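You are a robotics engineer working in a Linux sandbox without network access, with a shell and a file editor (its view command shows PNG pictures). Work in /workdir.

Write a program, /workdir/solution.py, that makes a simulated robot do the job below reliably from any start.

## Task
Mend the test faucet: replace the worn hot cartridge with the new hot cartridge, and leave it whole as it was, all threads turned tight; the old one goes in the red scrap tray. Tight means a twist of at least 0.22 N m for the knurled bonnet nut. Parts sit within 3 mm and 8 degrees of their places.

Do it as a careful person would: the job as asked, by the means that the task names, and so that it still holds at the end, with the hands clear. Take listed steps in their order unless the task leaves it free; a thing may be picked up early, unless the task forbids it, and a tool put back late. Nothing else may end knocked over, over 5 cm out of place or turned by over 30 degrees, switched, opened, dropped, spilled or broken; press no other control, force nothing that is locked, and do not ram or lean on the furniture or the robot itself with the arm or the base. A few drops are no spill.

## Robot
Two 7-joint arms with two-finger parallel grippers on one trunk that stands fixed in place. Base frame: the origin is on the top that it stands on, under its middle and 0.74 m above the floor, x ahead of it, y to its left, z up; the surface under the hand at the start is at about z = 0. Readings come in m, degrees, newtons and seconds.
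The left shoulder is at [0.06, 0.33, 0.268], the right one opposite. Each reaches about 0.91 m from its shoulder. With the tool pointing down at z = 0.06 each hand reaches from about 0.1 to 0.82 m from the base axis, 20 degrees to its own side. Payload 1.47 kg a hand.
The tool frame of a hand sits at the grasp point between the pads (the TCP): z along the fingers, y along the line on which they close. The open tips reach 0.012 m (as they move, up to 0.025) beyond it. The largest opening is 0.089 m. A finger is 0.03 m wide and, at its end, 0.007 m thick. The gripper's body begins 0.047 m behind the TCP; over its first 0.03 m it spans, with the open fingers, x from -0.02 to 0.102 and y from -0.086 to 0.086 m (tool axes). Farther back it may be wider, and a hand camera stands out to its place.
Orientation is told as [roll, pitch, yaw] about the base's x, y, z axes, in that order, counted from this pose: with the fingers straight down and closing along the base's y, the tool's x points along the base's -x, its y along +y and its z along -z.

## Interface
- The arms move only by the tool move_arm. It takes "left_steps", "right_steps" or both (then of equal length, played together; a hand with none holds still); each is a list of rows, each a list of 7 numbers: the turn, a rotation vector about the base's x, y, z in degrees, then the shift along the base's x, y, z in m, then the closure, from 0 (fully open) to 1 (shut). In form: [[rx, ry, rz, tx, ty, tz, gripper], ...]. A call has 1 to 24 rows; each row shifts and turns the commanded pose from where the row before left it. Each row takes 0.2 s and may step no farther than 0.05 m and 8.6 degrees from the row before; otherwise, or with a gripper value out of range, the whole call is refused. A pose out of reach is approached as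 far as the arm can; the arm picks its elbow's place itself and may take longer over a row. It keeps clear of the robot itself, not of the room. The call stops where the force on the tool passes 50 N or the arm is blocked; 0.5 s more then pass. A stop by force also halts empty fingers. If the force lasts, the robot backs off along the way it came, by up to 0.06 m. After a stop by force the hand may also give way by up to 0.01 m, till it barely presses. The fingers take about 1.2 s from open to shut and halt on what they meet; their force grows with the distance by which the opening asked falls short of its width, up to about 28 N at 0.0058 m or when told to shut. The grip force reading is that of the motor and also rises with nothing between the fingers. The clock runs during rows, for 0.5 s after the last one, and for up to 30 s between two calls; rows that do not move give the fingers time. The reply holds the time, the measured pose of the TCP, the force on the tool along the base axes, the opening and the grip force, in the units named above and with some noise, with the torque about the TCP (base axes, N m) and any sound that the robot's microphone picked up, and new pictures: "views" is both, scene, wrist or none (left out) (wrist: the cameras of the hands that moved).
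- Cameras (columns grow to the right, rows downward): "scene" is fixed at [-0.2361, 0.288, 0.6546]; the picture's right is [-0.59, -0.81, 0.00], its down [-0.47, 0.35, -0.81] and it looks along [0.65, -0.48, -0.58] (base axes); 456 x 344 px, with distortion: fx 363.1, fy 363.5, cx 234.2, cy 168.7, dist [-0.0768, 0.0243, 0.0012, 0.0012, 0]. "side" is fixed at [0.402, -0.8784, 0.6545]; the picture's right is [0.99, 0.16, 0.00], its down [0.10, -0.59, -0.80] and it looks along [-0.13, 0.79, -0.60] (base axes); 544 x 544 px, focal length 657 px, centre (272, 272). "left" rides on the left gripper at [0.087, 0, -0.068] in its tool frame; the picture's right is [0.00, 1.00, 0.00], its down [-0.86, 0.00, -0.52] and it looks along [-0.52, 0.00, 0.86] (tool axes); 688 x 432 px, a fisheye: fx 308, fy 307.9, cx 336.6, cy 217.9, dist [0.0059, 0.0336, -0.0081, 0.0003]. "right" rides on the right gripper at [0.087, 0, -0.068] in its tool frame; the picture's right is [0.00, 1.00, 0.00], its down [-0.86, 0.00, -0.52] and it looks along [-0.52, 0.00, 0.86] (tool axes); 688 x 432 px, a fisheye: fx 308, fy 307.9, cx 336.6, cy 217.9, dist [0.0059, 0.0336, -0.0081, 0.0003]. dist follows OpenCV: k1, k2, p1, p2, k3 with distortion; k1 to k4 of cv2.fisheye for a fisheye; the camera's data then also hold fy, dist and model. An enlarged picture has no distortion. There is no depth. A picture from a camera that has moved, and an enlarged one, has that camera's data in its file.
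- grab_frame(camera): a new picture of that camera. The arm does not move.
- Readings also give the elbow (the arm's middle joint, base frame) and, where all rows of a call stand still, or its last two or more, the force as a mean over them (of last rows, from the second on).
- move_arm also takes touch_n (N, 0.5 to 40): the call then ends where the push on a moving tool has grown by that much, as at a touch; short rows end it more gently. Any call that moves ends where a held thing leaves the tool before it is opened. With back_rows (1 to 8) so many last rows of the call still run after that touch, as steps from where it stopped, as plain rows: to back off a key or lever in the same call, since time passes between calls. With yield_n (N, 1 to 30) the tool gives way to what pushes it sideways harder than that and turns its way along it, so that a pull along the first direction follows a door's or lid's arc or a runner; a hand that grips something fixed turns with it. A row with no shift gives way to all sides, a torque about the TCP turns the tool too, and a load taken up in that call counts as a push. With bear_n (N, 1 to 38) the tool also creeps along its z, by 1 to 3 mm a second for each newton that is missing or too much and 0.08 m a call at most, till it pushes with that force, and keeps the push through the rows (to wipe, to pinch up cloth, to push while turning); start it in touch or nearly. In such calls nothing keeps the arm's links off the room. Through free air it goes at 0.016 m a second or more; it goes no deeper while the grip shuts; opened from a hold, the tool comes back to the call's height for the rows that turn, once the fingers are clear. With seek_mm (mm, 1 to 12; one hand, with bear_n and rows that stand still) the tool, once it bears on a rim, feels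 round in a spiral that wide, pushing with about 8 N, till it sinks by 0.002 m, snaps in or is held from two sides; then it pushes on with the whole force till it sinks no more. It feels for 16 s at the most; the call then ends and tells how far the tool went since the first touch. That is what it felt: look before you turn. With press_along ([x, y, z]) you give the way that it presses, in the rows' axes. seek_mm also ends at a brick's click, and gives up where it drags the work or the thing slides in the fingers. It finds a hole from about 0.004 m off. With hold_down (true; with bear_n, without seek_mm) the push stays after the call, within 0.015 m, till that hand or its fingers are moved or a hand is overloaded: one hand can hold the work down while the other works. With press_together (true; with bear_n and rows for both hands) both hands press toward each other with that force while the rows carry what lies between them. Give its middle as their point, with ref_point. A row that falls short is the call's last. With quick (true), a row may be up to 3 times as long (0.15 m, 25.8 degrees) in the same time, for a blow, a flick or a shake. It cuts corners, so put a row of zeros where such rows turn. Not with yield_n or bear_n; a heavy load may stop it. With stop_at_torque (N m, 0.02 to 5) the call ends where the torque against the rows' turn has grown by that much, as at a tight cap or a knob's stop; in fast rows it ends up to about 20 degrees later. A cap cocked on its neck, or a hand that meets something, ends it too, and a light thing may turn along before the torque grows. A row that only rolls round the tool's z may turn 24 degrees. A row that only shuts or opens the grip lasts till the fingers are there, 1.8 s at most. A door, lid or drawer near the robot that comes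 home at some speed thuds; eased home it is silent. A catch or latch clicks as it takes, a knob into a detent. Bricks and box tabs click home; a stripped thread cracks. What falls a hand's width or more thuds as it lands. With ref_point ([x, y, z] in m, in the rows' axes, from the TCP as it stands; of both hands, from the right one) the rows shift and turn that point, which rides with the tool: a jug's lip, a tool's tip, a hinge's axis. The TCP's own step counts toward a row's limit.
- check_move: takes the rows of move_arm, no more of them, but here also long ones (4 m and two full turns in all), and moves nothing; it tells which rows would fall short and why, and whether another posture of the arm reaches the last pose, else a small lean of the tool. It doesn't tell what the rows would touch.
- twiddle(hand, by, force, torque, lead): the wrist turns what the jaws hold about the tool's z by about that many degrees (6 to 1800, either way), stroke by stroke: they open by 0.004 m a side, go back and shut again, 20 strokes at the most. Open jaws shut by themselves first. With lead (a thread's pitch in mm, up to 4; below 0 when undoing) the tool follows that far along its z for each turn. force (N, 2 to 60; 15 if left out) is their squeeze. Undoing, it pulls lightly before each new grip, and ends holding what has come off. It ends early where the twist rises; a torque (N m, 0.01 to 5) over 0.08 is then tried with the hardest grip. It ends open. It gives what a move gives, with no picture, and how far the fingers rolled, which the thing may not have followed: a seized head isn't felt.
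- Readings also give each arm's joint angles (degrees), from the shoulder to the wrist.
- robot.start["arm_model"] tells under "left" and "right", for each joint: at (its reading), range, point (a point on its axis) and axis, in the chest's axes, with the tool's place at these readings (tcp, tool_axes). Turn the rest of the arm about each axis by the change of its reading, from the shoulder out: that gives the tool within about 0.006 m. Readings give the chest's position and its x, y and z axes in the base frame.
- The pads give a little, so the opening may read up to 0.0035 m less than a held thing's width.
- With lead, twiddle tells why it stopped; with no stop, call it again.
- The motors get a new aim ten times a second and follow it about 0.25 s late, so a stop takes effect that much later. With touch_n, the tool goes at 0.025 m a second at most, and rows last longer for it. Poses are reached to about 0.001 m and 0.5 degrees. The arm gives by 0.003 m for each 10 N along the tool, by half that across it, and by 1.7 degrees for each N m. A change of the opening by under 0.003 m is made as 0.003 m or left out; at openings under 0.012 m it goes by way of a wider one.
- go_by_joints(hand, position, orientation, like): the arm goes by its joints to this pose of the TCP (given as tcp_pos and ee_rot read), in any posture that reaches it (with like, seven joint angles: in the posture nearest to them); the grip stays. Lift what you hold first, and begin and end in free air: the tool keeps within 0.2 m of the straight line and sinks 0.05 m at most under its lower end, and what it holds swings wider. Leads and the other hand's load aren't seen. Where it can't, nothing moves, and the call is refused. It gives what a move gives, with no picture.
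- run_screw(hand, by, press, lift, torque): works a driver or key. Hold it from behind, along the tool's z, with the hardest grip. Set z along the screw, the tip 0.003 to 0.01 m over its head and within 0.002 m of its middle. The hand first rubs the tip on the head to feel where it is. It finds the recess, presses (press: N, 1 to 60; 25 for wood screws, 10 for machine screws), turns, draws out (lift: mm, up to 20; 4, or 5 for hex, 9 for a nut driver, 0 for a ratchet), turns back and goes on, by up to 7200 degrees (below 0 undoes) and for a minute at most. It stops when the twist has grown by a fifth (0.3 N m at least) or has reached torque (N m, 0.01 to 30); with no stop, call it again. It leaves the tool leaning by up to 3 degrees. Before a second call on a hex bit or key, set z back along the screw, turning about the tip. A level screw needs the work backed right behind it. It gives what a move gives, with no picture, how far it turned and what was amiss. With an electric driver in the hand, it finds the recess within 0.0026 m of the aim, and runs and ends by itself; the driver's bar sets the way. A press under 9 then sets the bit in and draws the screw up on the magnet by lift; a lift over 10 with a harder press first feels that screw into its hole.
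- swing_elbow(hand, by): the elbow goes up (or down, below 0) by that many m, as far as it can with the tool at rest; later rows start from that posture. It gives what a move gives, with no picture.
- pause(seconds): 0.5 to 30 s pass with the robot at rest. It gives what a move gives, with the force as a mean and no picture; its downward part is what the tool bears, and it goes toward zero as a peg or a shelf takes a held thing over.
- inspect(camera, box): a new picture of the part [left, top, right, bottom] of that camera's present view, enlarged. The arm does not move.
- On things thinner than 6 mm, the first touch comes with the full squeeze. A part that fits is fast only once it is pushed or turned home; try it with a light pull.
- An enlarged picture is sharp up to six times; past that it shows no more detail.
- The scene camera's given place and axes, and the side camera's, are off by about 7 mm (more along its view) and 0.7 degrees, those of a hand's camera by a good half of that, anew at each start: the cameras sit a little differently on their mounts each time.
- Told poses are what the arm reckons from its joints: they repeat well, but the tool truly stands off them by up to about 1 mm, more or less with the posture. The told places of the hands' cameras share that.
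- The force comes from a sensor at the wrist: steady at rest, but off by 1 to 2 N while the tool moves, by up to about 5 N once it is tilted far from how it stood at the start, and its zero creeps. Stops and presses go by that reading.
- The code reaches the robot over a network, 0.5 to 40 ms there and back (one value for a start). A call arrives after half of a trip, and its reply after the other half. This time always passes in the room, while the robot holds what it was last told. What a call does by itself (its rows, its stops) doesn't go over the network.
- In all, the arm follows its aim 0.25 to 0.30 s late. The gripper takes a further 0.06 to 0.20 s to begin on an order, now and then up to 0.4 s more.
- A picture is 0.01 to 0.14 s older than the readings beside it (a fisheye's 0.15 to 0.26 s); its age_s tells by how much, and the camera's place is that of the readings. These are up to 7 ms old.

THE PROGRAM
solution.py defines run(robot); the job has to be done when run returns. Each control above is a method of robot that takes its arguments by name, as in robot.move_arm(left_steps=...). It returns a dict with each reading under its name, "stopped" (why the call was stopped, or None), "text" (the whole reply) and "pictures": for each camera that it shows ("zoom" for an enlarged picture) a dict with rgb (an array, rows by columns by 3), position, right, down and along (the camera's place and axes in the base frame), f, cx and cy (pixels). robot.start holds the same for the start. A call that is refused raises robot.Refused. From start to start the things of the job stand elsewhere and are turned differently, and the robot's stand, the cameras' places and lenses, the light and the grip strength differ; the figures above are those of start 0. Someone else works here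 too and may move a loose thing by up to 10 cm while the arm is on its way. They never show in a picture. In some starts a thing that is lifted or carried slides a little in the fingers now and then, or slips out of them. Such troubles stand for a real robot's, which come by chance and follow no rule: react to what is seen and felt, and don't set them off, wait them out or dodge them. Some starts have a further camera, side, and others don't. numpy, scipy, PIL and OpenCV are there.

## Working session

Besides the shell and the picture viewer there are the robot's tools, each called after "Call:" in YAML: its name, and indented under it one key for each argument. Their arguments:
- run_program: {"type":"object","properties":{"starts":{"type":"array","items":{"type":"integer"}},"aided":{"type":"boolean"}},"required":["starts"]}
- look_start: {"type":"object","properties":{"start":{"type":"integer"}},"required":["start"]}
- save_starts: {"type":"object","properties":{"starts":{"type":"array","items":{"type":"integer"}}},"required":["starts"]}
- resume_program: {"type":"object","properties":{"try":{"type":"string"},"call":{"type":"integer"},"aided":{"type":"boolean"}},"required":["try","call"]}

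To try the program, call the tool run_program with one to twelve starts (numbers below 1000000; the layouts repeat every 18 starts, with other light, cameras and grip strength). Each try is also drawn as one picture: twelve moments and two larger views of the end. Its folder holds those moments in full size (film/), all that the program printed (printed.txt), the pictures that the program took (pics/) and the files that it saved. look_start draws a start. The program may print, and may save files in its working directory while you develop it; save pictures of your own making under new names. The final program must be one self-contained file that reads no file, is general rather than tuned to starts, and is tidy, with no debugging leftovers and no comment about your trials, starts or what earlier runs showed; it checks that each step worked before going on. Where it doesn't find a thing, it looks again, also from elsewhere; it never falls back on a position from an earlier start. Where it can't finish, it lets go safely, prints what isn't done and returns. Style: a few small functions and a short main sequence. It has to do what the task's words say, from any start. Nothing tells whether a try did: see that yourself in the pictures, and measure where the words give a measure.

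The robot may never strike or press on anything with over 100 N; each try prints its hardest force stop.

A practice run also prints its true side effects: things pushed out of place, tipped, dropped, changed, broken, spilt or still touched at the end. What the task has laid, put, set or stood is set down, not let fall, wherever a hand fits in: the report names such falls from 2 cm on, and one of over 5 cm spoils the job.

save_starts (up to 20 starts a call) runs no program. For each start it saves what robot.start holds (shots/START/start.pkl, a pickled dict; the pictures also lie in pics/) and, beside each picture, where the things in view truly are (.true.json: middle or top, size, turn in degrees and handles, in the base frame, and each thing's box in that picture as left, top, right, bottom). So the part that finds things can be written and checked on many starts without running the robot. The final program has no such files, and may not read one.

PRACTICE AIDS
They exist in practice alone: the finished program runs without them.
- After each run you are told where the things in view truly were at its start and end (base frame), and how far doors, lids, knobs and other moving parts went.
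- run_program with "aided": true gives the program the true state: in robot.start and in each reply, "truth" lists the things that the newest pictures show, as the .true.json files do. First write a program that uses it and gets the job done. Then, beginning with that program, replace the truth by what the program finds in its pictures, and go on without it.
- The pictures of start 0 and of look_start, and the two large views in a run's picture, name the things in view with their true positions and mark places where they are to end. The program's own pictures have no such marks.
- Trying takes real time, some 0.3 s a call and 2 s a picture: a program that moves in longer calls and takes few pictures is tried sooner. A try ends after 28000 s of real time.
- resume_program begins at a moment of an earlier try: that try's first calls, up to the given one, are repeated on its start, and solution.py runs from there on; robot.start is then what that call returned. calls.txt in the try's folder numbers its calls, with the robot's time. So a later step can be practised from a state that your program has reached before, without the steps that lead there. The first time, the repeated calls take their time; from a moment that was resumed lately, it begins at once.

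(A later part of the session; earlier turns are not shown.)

```bash
cd /workdir; grep -l "GAP" runs/*/*.txt; f=$(grep -l "GAP new" runs/*/*.txt | tail -1); echo $f; n=$(grep -n "GAP new" $f | head -1| cut -d: -f1); tail -n +$((n-4)) $f | sed -E "s/ j \[[^]]*\]//" | cut -c1-240 | grep -v TRUTH | head -100
```

```text
runs/012_start2/printed.txt
runs/014_start18/log.txt
runs/014_start19/log.txt
runs/014_start20/log.txt
runs/014_start21/log.txt
runs/014_start23/log.txt
runs/014_start24/log.txt
runs/014_start27/log.txt
runs/014_start30/log.txt
runs/014_start31/log.txt
runs/012_start2/printed.txt
  l settle t=205.4 [0.4534, 0.212, 0.1062, -135.2995, 0.3] F [-0.1, 0.2, -0.2] T [-0.03, -0.04, 0.0] w 0.012 e0.56 []
  l settle t=206.2 [0.4524, 0.2117, 0.1063, -135.2995, 0.3] F [-0.1, 0.2, -0.4] T [-0.04, -0.03, -0.01] w 0.012 e0.56 []
  l settle t=206.9 [0.4537, 0.212, 0.1061, -135.2995, 0.3] F [0.0, 0.3, -0.4] T [-0.04, -0.02, -0.01] w 0.012 e0.56 []
  l  t=209.4 [0.4534, 0.2128, 0.0844, -135.2995, 0.3] F [-0.1, 0.3, 0.1] T [-0.05, -0.05, 0.0] w 0.012 e0.56 ['stopped in row 9 (left hand): the force on the tool changed by as much as was asked; the commanded pose now lies on the ']
GAP new 0.0003999999999999976
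  l jaws t=210.8 [0.4534, 0.2127, 0.0844, -135.2995, 0.3] F [0.0, 0.1, -0.3] T [-0.03, -0.02, 0.0] w 0.0276 e0.56 []
  l  t=212.1 [0.4526, 0.2118, 0.16, -135.2, 0.4] F [-0.2, 0.2, -0.4] T [-0.05, -0.04, 0.0] w 0.0276 e0.57 []
  l jaws t=213.7 [0.4527, 0.2118, 0.16, -135.2, 0.4] F [-0.2, 0.1, -0.3] T [-0.03, -0.05, -0.01] w 0.0576 e0.57 []
  l  t=216.5 [0.5949, 0.3245, 0.0964, -135.1, 0.0] F [0.2, -0.2, -0.1] T [0.02, 0.0, -0.01] w 0.0576 e0.52 []
  l  t=217.7 [0.5943, 0.3244, 0.0464, -135.0, 0.0] F [-0.1, 0.1, 0.0] T [-0.03, -0.04, -0.01] w 0.0576 e0.51 []
  l settle t=218.4 [0.595, 0.3248, 0.0478, -135.0002, 0.1] F [-0.3, 0.1, -0.4] T [-0.02, -0.06, -0.01] w 0.0576 e0.51 []
  l settle t=219.2 [0.5941, 0.3247, 0.0465, -135.0002, 0.1] F [0.0, 0.2, -0.2] T [-0.04, -0.03, -0.01] w 0.0576 e0.51 []
  l settle t=220.0 [0.595, 0.3257, 0.0463, -135.0002, 0.1] F [-0.1, 0.2, -0.1] T [-0.04, -0.05, -0.01] w 0.0576 e0.51 []
  l  t=221.3 [0.5949, 0.3254, 0.027, -135.0002, 0.1] F [0.0, -0.1, -0.4] T [0.0, -0.01, 0.0] w 0.0576 e0.50 []
  l jaws t=222.9 [0.595, 0.3253, 0.0273, -135.0002, 0.1] F [-0.1, 0.0, -0.1] T [-0.02, -0.03, 0.0] w 0.0379 e0.50 []
  l  t=224.5 [0.5955, 0.3259, 0.0673, -135.0002, 0.1] F [0.0, 0.2, -1.2] T [-0.04, -0.03, -0.01] w 0.0379 e0.51 []
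  l  t=227.9 [0.4525, 0.2125, 0.1516, -59.7, -0.0] F [0.1, 0.3, -1.2] T [-0.06, 0.0, 0.0] w 0.0379 e0.57 []
  l  t=228.9 [0.453, 0.2124, 0.1216, -59.7998, -0.1] F [0.3, 0.1, -1.0] T [-0.04, 0.02, 0.0] w 0.0379 e0.56 []
  l settle t=229.6 [0.4527, 0.2124, 0.1208, -59.8, -0.0] F [0.2, 0.0, -0.9] T [-0.01, 0.01, 0.0] w 0.0379 e0.56 []
  l settle t=230.4 [0.4526, 0.2115, 0.1205, -59.8, -0.0] F [0.1, 0.0, -0.9] T [-0.01, -0.01, -0.01] w 0.0379 e0.56 []
  l settle t=231.2 [0.4536, 0.2119, 0.121, -59.8, -0.0] F [-0.1, -0.1, -0.9] T [0.02, -0.03, -0.01] w 0.0379 e0.56 []
  l  t=234.8 [0.4529, 0.2122, 0.0805, -59.7998, -0.1] F [0.0, 0.0, -1.0] T [0.0, -0.02, -0.01] w 0.0379 e0.56 ['stopped in row 16 (left hand): the force on the tool changed by as much as was asked; the commanded pose now lies on the']
GAP nut 0.011499999999999996
  l  t=238.4 [0.4534, 0.2121, 0.0808, -179.4997, -0.1] F [0.1, 0.3, -1.1] T [-0.04, 0.0, -0.01] w 0.0379 e0.56 []
  l jaws t=239.6 [0.4533, 0.2121, 0.0807, -179.4998, -0.1] F [0.0, 0.1, -0.3] T [-0.02, -0.02, 0.0] w 0.048 e0.56 []
  l  t=241.6 [0.4536, 0.2122, 0.0734, -59.6, -0.0] F [0.0, 0.0, -0.2] T [-0.02, -0.01, -0.01] w 0.048 e0.56 []
  l settle t=242.3 [0.4536, 0.212, 0.0733, -59.8, -0.0] F [0.1, -0.1, -0.2] T [0.0, 0.0, -0.01] w 0.048 e0.56 []
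  l settle t=243.1 [0.4522, 0.2115, 0.0733, -59.8, -0.0] F [0.0, -0.1, -0.1] T [0.0, -0.01, -0.01] w 0.0485 e0.56 []
  l settle t=243.8 [0.4535, 0.212, 0.0726, -59.8, -0.0] F [0.0, -0.1, -0.1] T [-0.01, -0.01, -0.01] w 0.048 e0.56 []
  l jaws t=245.4 [0.4523, 0.2116, 0.0721, -59.9998, 0.1] F [-1.8, -1.8, 0.5] T [-0.06, -0.02, 0.01] w 0.0377 e0.56 []
  l  t=249.0 [0.4517, 0.2119, 0.0718, -179.6002, -0.1] F [-3.7, -0.8, -0.2] T [-0.03, -0.09, 0.03] w 0.0377 e0.56 []
  l jaws t=250.1 [0.4536, 0.212, 0.0728, -179.6002, -0.1] F [0.1, 0.1, -0.3] T [-0.02, 0.01, -0.01] w 0.048 e0.56 []
  l  t=251.9 [0.4534, 0.2123, 0.0728, -59.5005, 0.3] F [0.2, 0.1, -0.3] T [-0.03, 0.01, -0.02] w 0.048 e0.56 []
  l settle t=252.7 [0.4533, 0.2123, 0.0727, -59.8005, 0.3] F [0.3, 0.1, -0.2] T [-0.04, 0.02, -0.02] w 0.048 e0.56 []
  l settle t=253.4 [0.4524, 0.2111, 0.0725, -59.8005, 0.3] F [0.1, 0.2, -0.2] T [-0.05, 0.01, -0.02] w 0.048 e0.56 []
  l settle t=254.2 [0.4529, 0.2126, 0.0725, -59.8005, 0.3] F [0.1, 0.0, -0.2] T [-0.03, 0.01, -0.02] w 0.048 e0.56 []
  l jaws t=255.8 [0.452, 0.2121, 0.0723, -59.8, 0.4] F [-2.0, -1.3, 0.4] T [-0.03, 0.08, -0.01] w 0.0377 e0.56 []
  l  t=260.2 [0.4519, 0.2122, 0.0718, -179.6002, -0.1] F [-2.9, -0.7, 1.0] T [-0.03, -0.04, 0.02] w 0.0377 e0.56 []
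  l jaws t=261.6 [0.4529, 0.213, 0.0717, -179.7002, -0.1] F [0.2, -0.1, -0.3] T [0.01, 0.01, -0.01] w 0.048 e0.56 []
  l  t=263.3 [0.4533, 0.2129, 0.072, -59.6003, 0.2] F [0.3, 0.5, -0.2] T [-0.08, 0.02, 0.0] w 0.048 e0.56 []
  l settle t=264.1 [0.4522, 0.2114, 0.072, -59.8005, 0.3] F [0.1, 0.3, -0.1] T [-0.06, 0.0, -0.01] w 0.048 e0.56 []
  l settle t=264.9 [0.4533, 0.2126, 0.0719, -59.8005, 0.3] F [0.1, 0.0, -0.2] T [-0.02, 0.0, -0.01] w 0.048 e0.56 []
  l settle t=265.6 [0.4536, 0.2117, 0.0719, -59.9005, 0.3] F [0.0, 0.1, -0.3] T [-0.03, -0.01, -0.01] w 0.048 e0.56 []
  l jaws t=267.2 [0.4525, 0.2111, 0.0717, -59.9, 0.4] F [-2.6, -0.3, 1.1] T [-0.03, -0.01, -0.01] w 0.0377 e0.56 []
  l  t=270.8 [0.4513, 0.2118, 0.0715, -179.5, -0.0] F [-4.6, -0.6, -0.2] T [-0.05, -0.05, 0.02] w 0.0377 e0.56 []
  l jaws t=272.3 [0.4513, 0.2118, 0.0714, -179.5, -0.0] F [0.2, 0.0, -0.1] T [-0.03, 0.02, -0.02] w 0.048 e0.56 []
  l  t=274.1 [0.453, 0.2114, 0.0723, -59.7, 0.0] F [0.2, 0.1, -0.4] T [-0.05, 0.02, -0.01] w 0.048 e0.56 []
  l settle t=274.9 [0.4527, 0.2125, 0.0707, -59.8998, 0.1] F [0.3, 0.2, -0.2] T [-0.06, 0.04, -0.01] w 0.048 e0.56 []
  l settle t=275.6 [0.4537, 0.2116, 0.072, -59.8998, 0.1] F [0.2, 0.2, -0.2] T [-0.06, 0.02, -0.01] w 0.048 e0.56 []
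  l settle t=276.4 [0.4528, 0.2127, 0.072, -59.8998, 0.1] F [0.4, 0.3, -0.1] T [-0.06, 0.04, 0.0] w 0.048 e0.56 []
  l jaws t=278.0 [0.4521, 0.2121, 0.072, -59.4997, 0.1] F [-2.6, -0.2, 1.2] T [-0.03, -0.02, -0.02] w 0.0377 e0.56 []
  l  t=281.5 [0.4523, 0.212, 0.0715, -179.7007, -0.2] F [-3.4, -1.0, 1.0] T [-0.03, 0.01, 0.02] w 0.0377 e0.56 []
  l jaws t=282.7 [0.453, 0.2125, 0.0716, -179.6995, -0.1] F [0.1, 0.1, -0.4] T [-0.04, 0.0, -0.01] w 0.048 e0.56 []
  l  t=284.4 [0.4528, 0.2122, 0.0714, -59.4, 0.0] F [0.1, 0.1, -0.2] T [-0.03, -0.02, -0.02] w 0.048 e0.56 []
  l settle t=285.2 [0.4527, 0.2122, 0.0713, -59.6, 0.0] F [0.0, 0.0, 0.0] T [-0.01, -0.03, -0.02] w 0.048 e0.56 []
  l settle t=286.0 [0.4527, 0.2122, 0.0713, -59.7, 0.0] F [0.1, 0.2, -0.2] T [-0.04, -0.02, -0.02] w 0.048 e0.56 []
  l settle t=286.7 [0.4539, 0.2121, 0.0704, -59.6, 0.0] F [0.1, 0.2, -0.1] T [-0.04, 0.0, -0.01] w 0.048 e0.55 []
  l jaws t=288.3 [0.4524, 0.2113, 0.0699, -59.7, 0.0] F [-2.5, -0.5, -0.2] T [-0.09, 0.16, 0.02] w 0.0377 e0.56 []
  l  t=291.9 [0.4516, 0.2118, 0.0694, -179.7003, -0.2] F [-5.2, 1.7, -0.2] T [-0.08, 0.16, 0.02] w 0.0377 e0.56 []
  l jaws t=293.4 [0.4516, 0.2118, 0.0694, -179.8003, -0.2] F [0.1, 0.2, -0.1] T [-0.04, 0.0, -0.01] w 0.048 e0.56 []
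  l  t=295.3 [0.4538, 0.2115, 0.0704, -59.6003, 0.2] F [0.3, 0.3, -0.4] T [-0.05, 0.02, 0.0] w 0.048 e0.55 []
  l settle t=296.1 [0.4528, 0.2123, 0.0702, -59.6002, 0.1] F [0.2, 0.2, -0.3] T [-0.04, 0.02, -0.01] w 0.048 e0.56 []
  l settle t=296.8 [0.4529, 0.2112, 0.0715, -59.7003, 0.2] F [0.2, 0.2, -0.2] T [-0.04, 0.02, -0.02] w 0.048 e0.56 []
  l settle t=297.6 [0.4531, 0.2125, 0.0704, -59.6003, 0.2] F [0.1, 0.1, -0.4] T [-0.04, -0.01, -0.01] w 0.048 e0.56 []
  l jaws t=299.2 [0.4523, 0.2119, 0.0703, -59.7, 0.2] F [-2.6, -0.6, 0.6] T [-0.06, -0.03, -0.02] w 0.0377 e0.56 []
  l  t=303.1 [0.4521, 0.212, 0.0698, -179.4998, 0.1] F [-2.4, -0.4, 0.8] T [0.02, -0.03, 0.02] w 0.0377 e0.56 []
  l jaws t=304.5 [0.453, 0.2121, 0.0697, -179.9998, 0.1] F [0.1, 0.2, -0.1] T [-0.05, 0.0, -0.01] w 0.048 e0.56 []
  l  t=306.3 [0.4534, 0.2122, 0.07, -59.5998, 0.1] F [0.0, 0.1, -0.2] T [-0.03, -0.02, -0.02] w 0.048 e0.55 []
  l settle t=307.0 [0.4526, 0.212, 0.0702, -59.9, 0.1] F [0.2, 0.2, -0.3] T [-0.05, 0.0, -0.02] w 0.048 e0.56 []
  l settle t=307.8 [0.4534, 0.2122, 0.0701, -59.8998, 0.1] F [0.0, 0.2, -0.2] T [-0.06, -0.01, -0.02] w 0.048 e0.55 []
  l settle t=308.6 [0.4525, 0.212, 0.0701, -59.9, 0.1] F [0.1, 0.1, -0.2] T [-0.03, 0.0, -0.02] w 0.048 e0.56 []
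  l jaws t=310.1 [0.4523, 0.2119, 0.0703, -59.9998, 0.1] F [-2.8, 0.0, 1.2] T [-0.04, 0.0, 0.02] w 0.0377 e0.56 []
  l  t=314.1 [0.4518, 0.2121, 0.0698, -179.5, 0.0] F [-3.5, -1.0, 1.0] T [-0.02, -0.06, 0.01] w 0.0377 e0.56 []
  l jaws t=315.2 [0.4527, 0.2123, 0.0698, -179.5, -0.0] F [0.0, 0.2, -0.1] T [-0.04, -0.03, -0.03] w 0.048 e0.56 []
  l  t=317.0 [0.4529, 0.2125, 0.0697, -59.4003, 0.1] F [0.4, 0.3, -0.1] T [-0.08, 0.03, 0.0] w 0.048 e0.56 []
  l settle t=317.8 [0.4523, 0.2121, 0.0698, -59.6002, 0.1] F [0.1, 0.3, -0.2] T [-0.06, -0.01, -0.01] w 0.048 e0.56 []
  l settle t=318.5 [0.4534, 0.2122, 0.0697, -59.6002, 0.1] F [0.1, 0.2, -0.2] T [-0.05, -0.01, -0.01] w 0.048 e0.56 []
  l settle t=319.3 [0.4538, 0.2112, 0.0696, -59.6002, 0.1] F [0.0, 0.1, -0.2] T [-0.04, -0.01, -0.01] w 0.048 e0.56 []
  l jaws t=320.6 [0.4529, 0.2106, 0.0695, -59.7003, 0.2] F [0.5, -2.4, -0.3] T [-0.08, 0.04, 0.03] w 0.0377 e0.56 []
  l  t=324.2 [0.4506, 0.2119, 0.0688, -179.7, -0.3] F [-6.7, 0.7, 3.4] T [-0.17, 0.18, 0.03] w 0.0377 e0.56 []
  l jaws t=326.0 [0.4506, 0.2119, 0.0688, -179.7, -0.3] F [0.1, 0.2, -0.2] T [-0.05, -0.01, -0.01] w 0.048 e0.56 []
  l  t=327.8 [0.453, 0.2118, 0.0689, -59.6, 0.2] F [0.2, 0.4, -0.4] T [-0.08, 0.0, -0.01] w 0.048 e0.56 []
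  l jaws t=329.3 [0.4527, 0.2113, 0.0692, -59.6997, 0.2] F [-2.8, 0.0, 0.9] T [-0.06, -0.02, 0.0] w 0.0377 e0.56 []
  l  t=332.9 [0.4515, 0.212, 0.0685, -179.6, 0.0] F [-4.6, 1.8, 0.1] T [-0.14, -0.07, 0.06] w 0.0377 e0.56 []
  l jaws t=334.7 [0.4515, 0.212, 0.0684, -179.7, 0.0] F [0.1, 0.2, -0.4] T [-0.05, -0.01, -0.01] w 0.048 e0.56 []
  l  t=336.4 [0.4531, 0.2115, 0.0697, -59.6002, 0.1] F [0.1, 0.1, -0.3] T [-0.04, -0.01, -0.02] w 0.048 e0.56 []
  l settle t=337.2 [0.453, 0.2114, 0.0696, -59.8002, 0.1] F [0.2, 0.0, -0.4] T [-0.03, -0.01, -0.02] w 0.048 e0.56 []
  l settle t=338.0 [0.4528, 0.2127, 0.0683, -59.8002, 0.1] F [0.2, 0.3, -0.4] T [-0.07, 0.01, -0.01] w 0.048 e0.56 []
  l settle t=338.7 [0.453, 0.2116, 0.0693, -59.8002, 0.1] F [0.1, 0.3, -0.4] T [-0.07, -0.01, -0.01] w 0.048 e0.56 []
  l jaws t=340.6 [0.4526, 0.2113, 0.0693, -59.9, 0.1] F [-2.1, -1.9, 0.6] T [-0.08, 0.03, 0.05] w 0.0377 e0.56 []
  l  t=341.6 [0.4525, 0.2113, 0.0693, -65.1, 0.1] F [-0.9, 0.4, 0.7] T [-0.08, 0.09, -0.12] w 0.0377 e0.56 ['stopped in row 3 (left hand): the torque grew by the amount asked; the commanded pose is now the measured one']
  l  t=342.4 [0.4525, 0.2113, 0.0693, -66.9, 0.1] F [-0.5, 0.1, 0.2] T [-0.1, 0.09, 0.14] w 0.0377 e0.56 []
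  l  t=343.1 [0.4523, 0.2112, 0.0692, -68.6, 0.1] F [0.2, 0.1, 0.0] T [-0.04, 0.14, 0.17] w 0.0377 e0.56 []
  l  t=343.9 [0.4523, 0.2112, 0.0692, -70.6, 0.1] F [0.8, 0.0, -0.4] T [-0.17, -0.04, 0.26] w 0.0377 e0.56 []
  l  t=344.6 [0.4523, 0.2112, 0.0692, -72.4, 0.1] F [-1.1, 0.2, 0.5] T [-0.07, -0.03, 0.24] w 0.0377 e0.56 []
  l  t=345.4 [0.4522, 0.2112, 0.0692, -74.3, 0.1] F [1.0, 0.1, -0.3] T [-0.02, 0.15, 0.42] w 0.0377 e0.56 []
  l jaws t=346.8 [0.4523, 0.211, 0.0691, -75.1, 0.1] F [0.2, 0.4, -0.3] T [-0.08, 0.0, -0.01] w 0.0533 e0.55 []
  l  t=348.4 [0.4529, 0.2114, 0.1603, -75.1, 0.0] F [0.1, 0.3, -0.6] T [-0.06, -0.01, -0.01] w 0.0533 e0.56 []
  l jaws t=349.7 [0.4531, 0.2114, 0.1603, -75.1, 0.0] F [0.0, 0.3, -0.5] T [-0.07, -0.02, -0.01] w 0.0631 e0.56 []
  l  t=352.3 [0.4245, 0.3802, 0.1025, -75.0, 0.0] F [0.3, 0.1, -0.6] T [-0.04, 0.03, 0.0] w 0.0631 e0.56 []
```

```bash
cd /workdir; for s in 18 19 20 21 24 27; do f=runs/014_start$s/log.txt; n=$(grep -n "GAP knob" $f | head -1| cut -d: -f1); tail -n +$((n-1)) $f | sed -E "s/ j \[[^]]*\]//; s/stopped in row ([0-9]+) \([a-z ]+\): /S\1 /" | cut -c1-250 | head -11; echo; done; grep -h -o -E "'[^']*(heard|slid|left the)[^']*'" runs/*/log.txt | sed -E 's/[0-9.]+/N/g' | sort | uniq -c
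```

```text
  r  t=86.4 [0.2831, -0.0421, 0.1045, -45.2, 0.1] F [-0.2, -0.4, 0.4] T [0.02, -0.01, 0.0] w 0.0454 ["S8 the force on the tool changed by as much as was asked; the commanded pose now lies on the row's line, as far along as the tool got"]
GAP knob 0.0015000000000000013
TRUTH touched knob [0.283, -0.042, 0.094] -45.0 0 in hand [ 0.1 -0.  10.5] dyaw 0.2
  r  t=89.0 [0.2831, -0.0421, 0.1044, -45.2, 0.1] F [-1.1, -1.4, 2.1] T [-0.02, 0.0, 0.0] w 0.0454 ["S8 the force on the tool changed by as much as was asked; the commanded pose now lies on the row's line, as far along as the tool got"]
TRUTH pushed knob [0.283, -0.042, 0.094] -45.0 0 in hand [ 0.1 -0.  10.4] dyaw 0.2
  r jaws t=90.3 [0.2831, -0.0421, 0.1044, -45.2, 0.1] F [-0.1, 0.1, 0.1] T [-0.01, -0.02, 0.0] w 0.0611 []
  r  t=91.5 [0.2824, -0.0425, 0.1544, -45.2, 0.1] F [0.1, -0.2, 0.0] T [0.02, 0.01, -0.01] w 0.0611 []
TRUTH fitted knob [0.283, -0.042, 0.094] -45.0 0 in hand [-0.2  0.8 60.4] dyaw 0.2
DONE

  r  t=84.5 [0.2123, -0.0422, 0.1043, -44.9002, -0.1] F [0.1, 0.0, 1.1] T [-0.04, 0.0, 0.01] w 0.0455 ["S8 the force on the tool changed by as much as was asked; the commanded pose now lies on the row's line, as far along as the tool got"]
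GAP knob 0.0013000000000000095
TRUTH touched knob [0.212, -0.042, 0.094] -45.0 0 in hand [ 0.4 -0.1 10.3] dyaw -0.1
  r  t=87.2 [0.2125, -0.042, 0.1043, -44.9002, -0.1] F [0.6, 0.1, 0.5] T [0.0, 0.04, 0.01] w 0.0455 ["S9 the force on the tool changed by as much as was asked; the commanded pose now lies on the row's line, as far along as the tool got"]
TRUTH pushed knob [0.212, -0.042, 0.094] -45.0 0 in hand [ 0.4 -0.3 10.3] dyaw -0.1
  r jaws t=88.5 [0.2124, -0.042, 0.1042, -44.9002, -0.1] F [0.3, 0.3, 0.1] T [-0.03, 0.04, 0.01] w 0.0612 []
  r  t=89.7 [0.2108, -0.0425, 0.1549, -45.0, -0.1] F [-0.1, 0.6, -0.2] T [-0.09, -0.01, -0.01] w 0.0612 []
TRUTH fitted knob [0.212, -0.042, 0.094] -45.0 0 in hand [-0.4  1.2 60.9] dyaw 0.0
DONE

  l  t=99.6 [0.453, 0.2119, 0.1041, -134.9, 0.1] F [-0.4, 0.0, 0.7] T [0.0, -0.01, -0.01] w 0.0455 ["S8 the force on the tool changed by as much as was asked; the commanded pose now lies on the row's line, as far along as the tool got"]
GAP knob 0.0011000000000000038
TRUTH touched knob [0.453, 0.213, 0.094] -135.0 0 in hand [ 0.8 -0.8 10.1] dyaw -0.1
  l  t=102.0 [0.4535, 0.2117, 0.1038, -135.0003, 0.2] F [-6.5, -0.3, 17.1] T [0.01, 0.13, -0.01] w 0.0455 []
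  l  t=104.3 [0.4534, 0.2118, 0.1007, -134.9007, 0.4] F [-14.0, 2.5, 28.3] T [0.04, 0.2, 0.01] w 0.0455 ['heard: snap']
  l  t=106.7 [0.4543, 0.213, 0.0938, -134.9026, 0.5] F [-11.5, 4.3, 29.6] T [0.05, 0.14, -0.01] w 0.0455 []
TRUTH pushed knob [0.453, 0.212, 0.092] -135.0 0 in hand [-1.6 -0.2  1.8] dyaw -0.1
  l jaws t=108.5 [0.4542, 0.213, 0.0938, -134.9026, 0.5] F [-0.2, 0.1, 0.0] T [-0.02, -0.03, -0.01] w 0.0612 []
  l  t=109.9 [0.4526, 0.2125, 0.1544, -134.9, 0.1] F [0.1, 0.1, -0.4] T [-0.03, 0.0, -0.01] w 0.0612 []
TRUTH fitted knob [0.453, 0.212, 0.092] -135.0 0 in hand [-0.2  0.6 62.4] dyaw -0.1
DONE

  r  t=87.3 [0.2832, -0.0423, 0.1043, -45.0, 0.1] F [-0.2, -0.3, 0.8] T [0.0, -0.04, 0.01] w 0.0456 ["S8 the force on the tool changed by as much as was asked; the commanded pose now lies on the row's line, as far along as the tool got"]
GAP knob 0.0013000000000000095
TRUTH touched knob [0.283, -0.042, 0.094] -45.0 0 in hand [ 0.3  0.1 10.3] dyaw 0.0
  r  t=90.0 [0.2834, -0.0422, 0.1043, -45.0, 0.2] F [-0.6, -1.2, 2.2] T [-0.02, -0.01, 0.0] w 0.0456 ["S9 the force on the tool changed by as much as was asked; the commanded pose now lies on the row's line, as far along as the tool got"]
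TRUTH pushed knob [0.283, -0.042, 0.094] -45.0 0 in hand [ 0.4 -0.1 10.3] dyaw 0.0
  r jaws t=91.4 [0.2823, -0.042, 0.1042, -45.0, 0.2] F [0.0, -0.1, 0.3] T [0.02, -0.02, 0.01] w 0.0611 []
  r  t=92.5 [0.2823, -0.042, 0.155, -45.0, 0.2] F [0.1, -0.2, -0.6] T [0.02, 0.02, 0.0] w 0.0611 []
TRUTH fitted knob [0.283, -0.042, 0.094] -45.0 0 in hand [-0.7  0.5 61. ] dyaw 0.0
DONE

  r  t=87.1 [0.2472, -0.0069, 0.1037, -45.1998, 0.1] F [0.4, -0.2, 0.5] T [0.02, 0.04, 0.0] w 0.0456 ["S8 the force on the tool changed by as much as was asked; the commanded pose now lies on the row's line, as far along as the tool got"]
GAP knob 0.0007000000000000062
TRUTH touched knob [0.247, -0.007, 0.094] -45.0 0 in hand [ 0.1 -0.2  9.7] dyaw 0.2
  r  t=89.3 [0.2472, -0.0065, 0.1035, -45.3, -0.0] F [-1.2, -6.8, 17.4] T [-0.14, 0.08, 0.0] w 0.0456 []
  r  t=91.7 [0.2473, -0.0066, 0.0995, -45.2002, 0.1] F [-4.4, -10.9, 27.7] T [-0.11, 0.12, 0.01] w 0.0456 ['heard: snap']
  r  t=94.0 [0.2466, -0.0059, 0.0921, -45.2002, 0.1] F [-6.9, -11.1, 28.3] T [-0.16, 0.11, 0.01] w 0.0456 []
TRUTH pushed knob [0.247, -0.007, 0.092] -45.0 0 in hand [-1.1 -0.5  0.1] dyaw 0.2
  r jaws t=95.8 [0.2465, -0.006, 0.0921, -45.2002, 0.1] F [-0.1, -0.2, 0.0] T [0.02, -0.01, 0.01] w 0.0608 []
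  r  t=97.2 [0.246, -0.0074, 0.1543, -45.1002, -0.1] F [0.3, -0.4, -0.2] T [0.07, 0.05, 0.0] w 0.0608 []
TRUTH fitted knob [0.247, -0.007, 0.092] -45.0 0 in hand [-0.3  1.1 62.3] dyaw 0.1
DONE

  l  t=89.0 [0.4533, 0.212, 0.1137, -135.0002, -0.1] F [-0.3, -0.4, -0.5] T [0.07, -0.01, 0.0] w 0.0455 ["S5 the force on the tool changed by as much as was asked; the commanded pose now lies on the row's line, as far along as the tool got"]
GAP knob 0.010700000000000001
TRUTH touched knob [0.453, 0.212, 0.103] -135.0 0 in hand [-0.2 -0.2 10.7] dyaw 0.0
  l  t=91.4 [0.4531, 0.2125, 0.1066, -135.0002, -0.1] F [-0.2, 0.5, -0.1] T [-0.04, 0.04, 0.0] w 0.0455 []
  l  t=93.7 [0.4535, 0.2124, 0.1042, -135.0003, -0.2] F [-6.9, 2.3, 14.2] T [0.1, 0.16, 0.0] w 0.0455 []
  l  t=96.0 [0.4532, 0.2129, 0.1023, -134.9003, -0.1] F [-14.0, 6.7, 27.7] T [0.18, 0.28, 0.01] w 0.0455 ['heard: snap']
TRUTH pushed knob [0.453, 0.212, 0.092] -135.0 0 in hand [-0.8  0.5 10.3] dyaw -0.1
  l jaws t=97.8 [0.453, 0.2131, 0.1021, -134.9002, -0.1] F [0.0, -0.2, -0.1] T [0.02, -0.01, 0.0] w 0.0611 []
  l  t=99.1 [0.453, 0.2121, 0.1556, -134.9, 0.0] F [-0.3, -0.1, -0.3] T [0.0, -0.05, 0.0] w 0.0611 []
TRUTH fitted knob [0.453, 0.212, 0.092] -135.0 0 in hand [-0.1  0.1 63.6] dyaw -0.1
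DONE

     20 'heard: pop'
      3 'heard: snap'
      1 'heard: thud'
      1 'stopped in row N (left hand): the held thing left the tool; the commanded pose is now the measured one'
      2 'stopped in row N (right hand): the held thing left the tool; the commanded pose is now the measured one'
```

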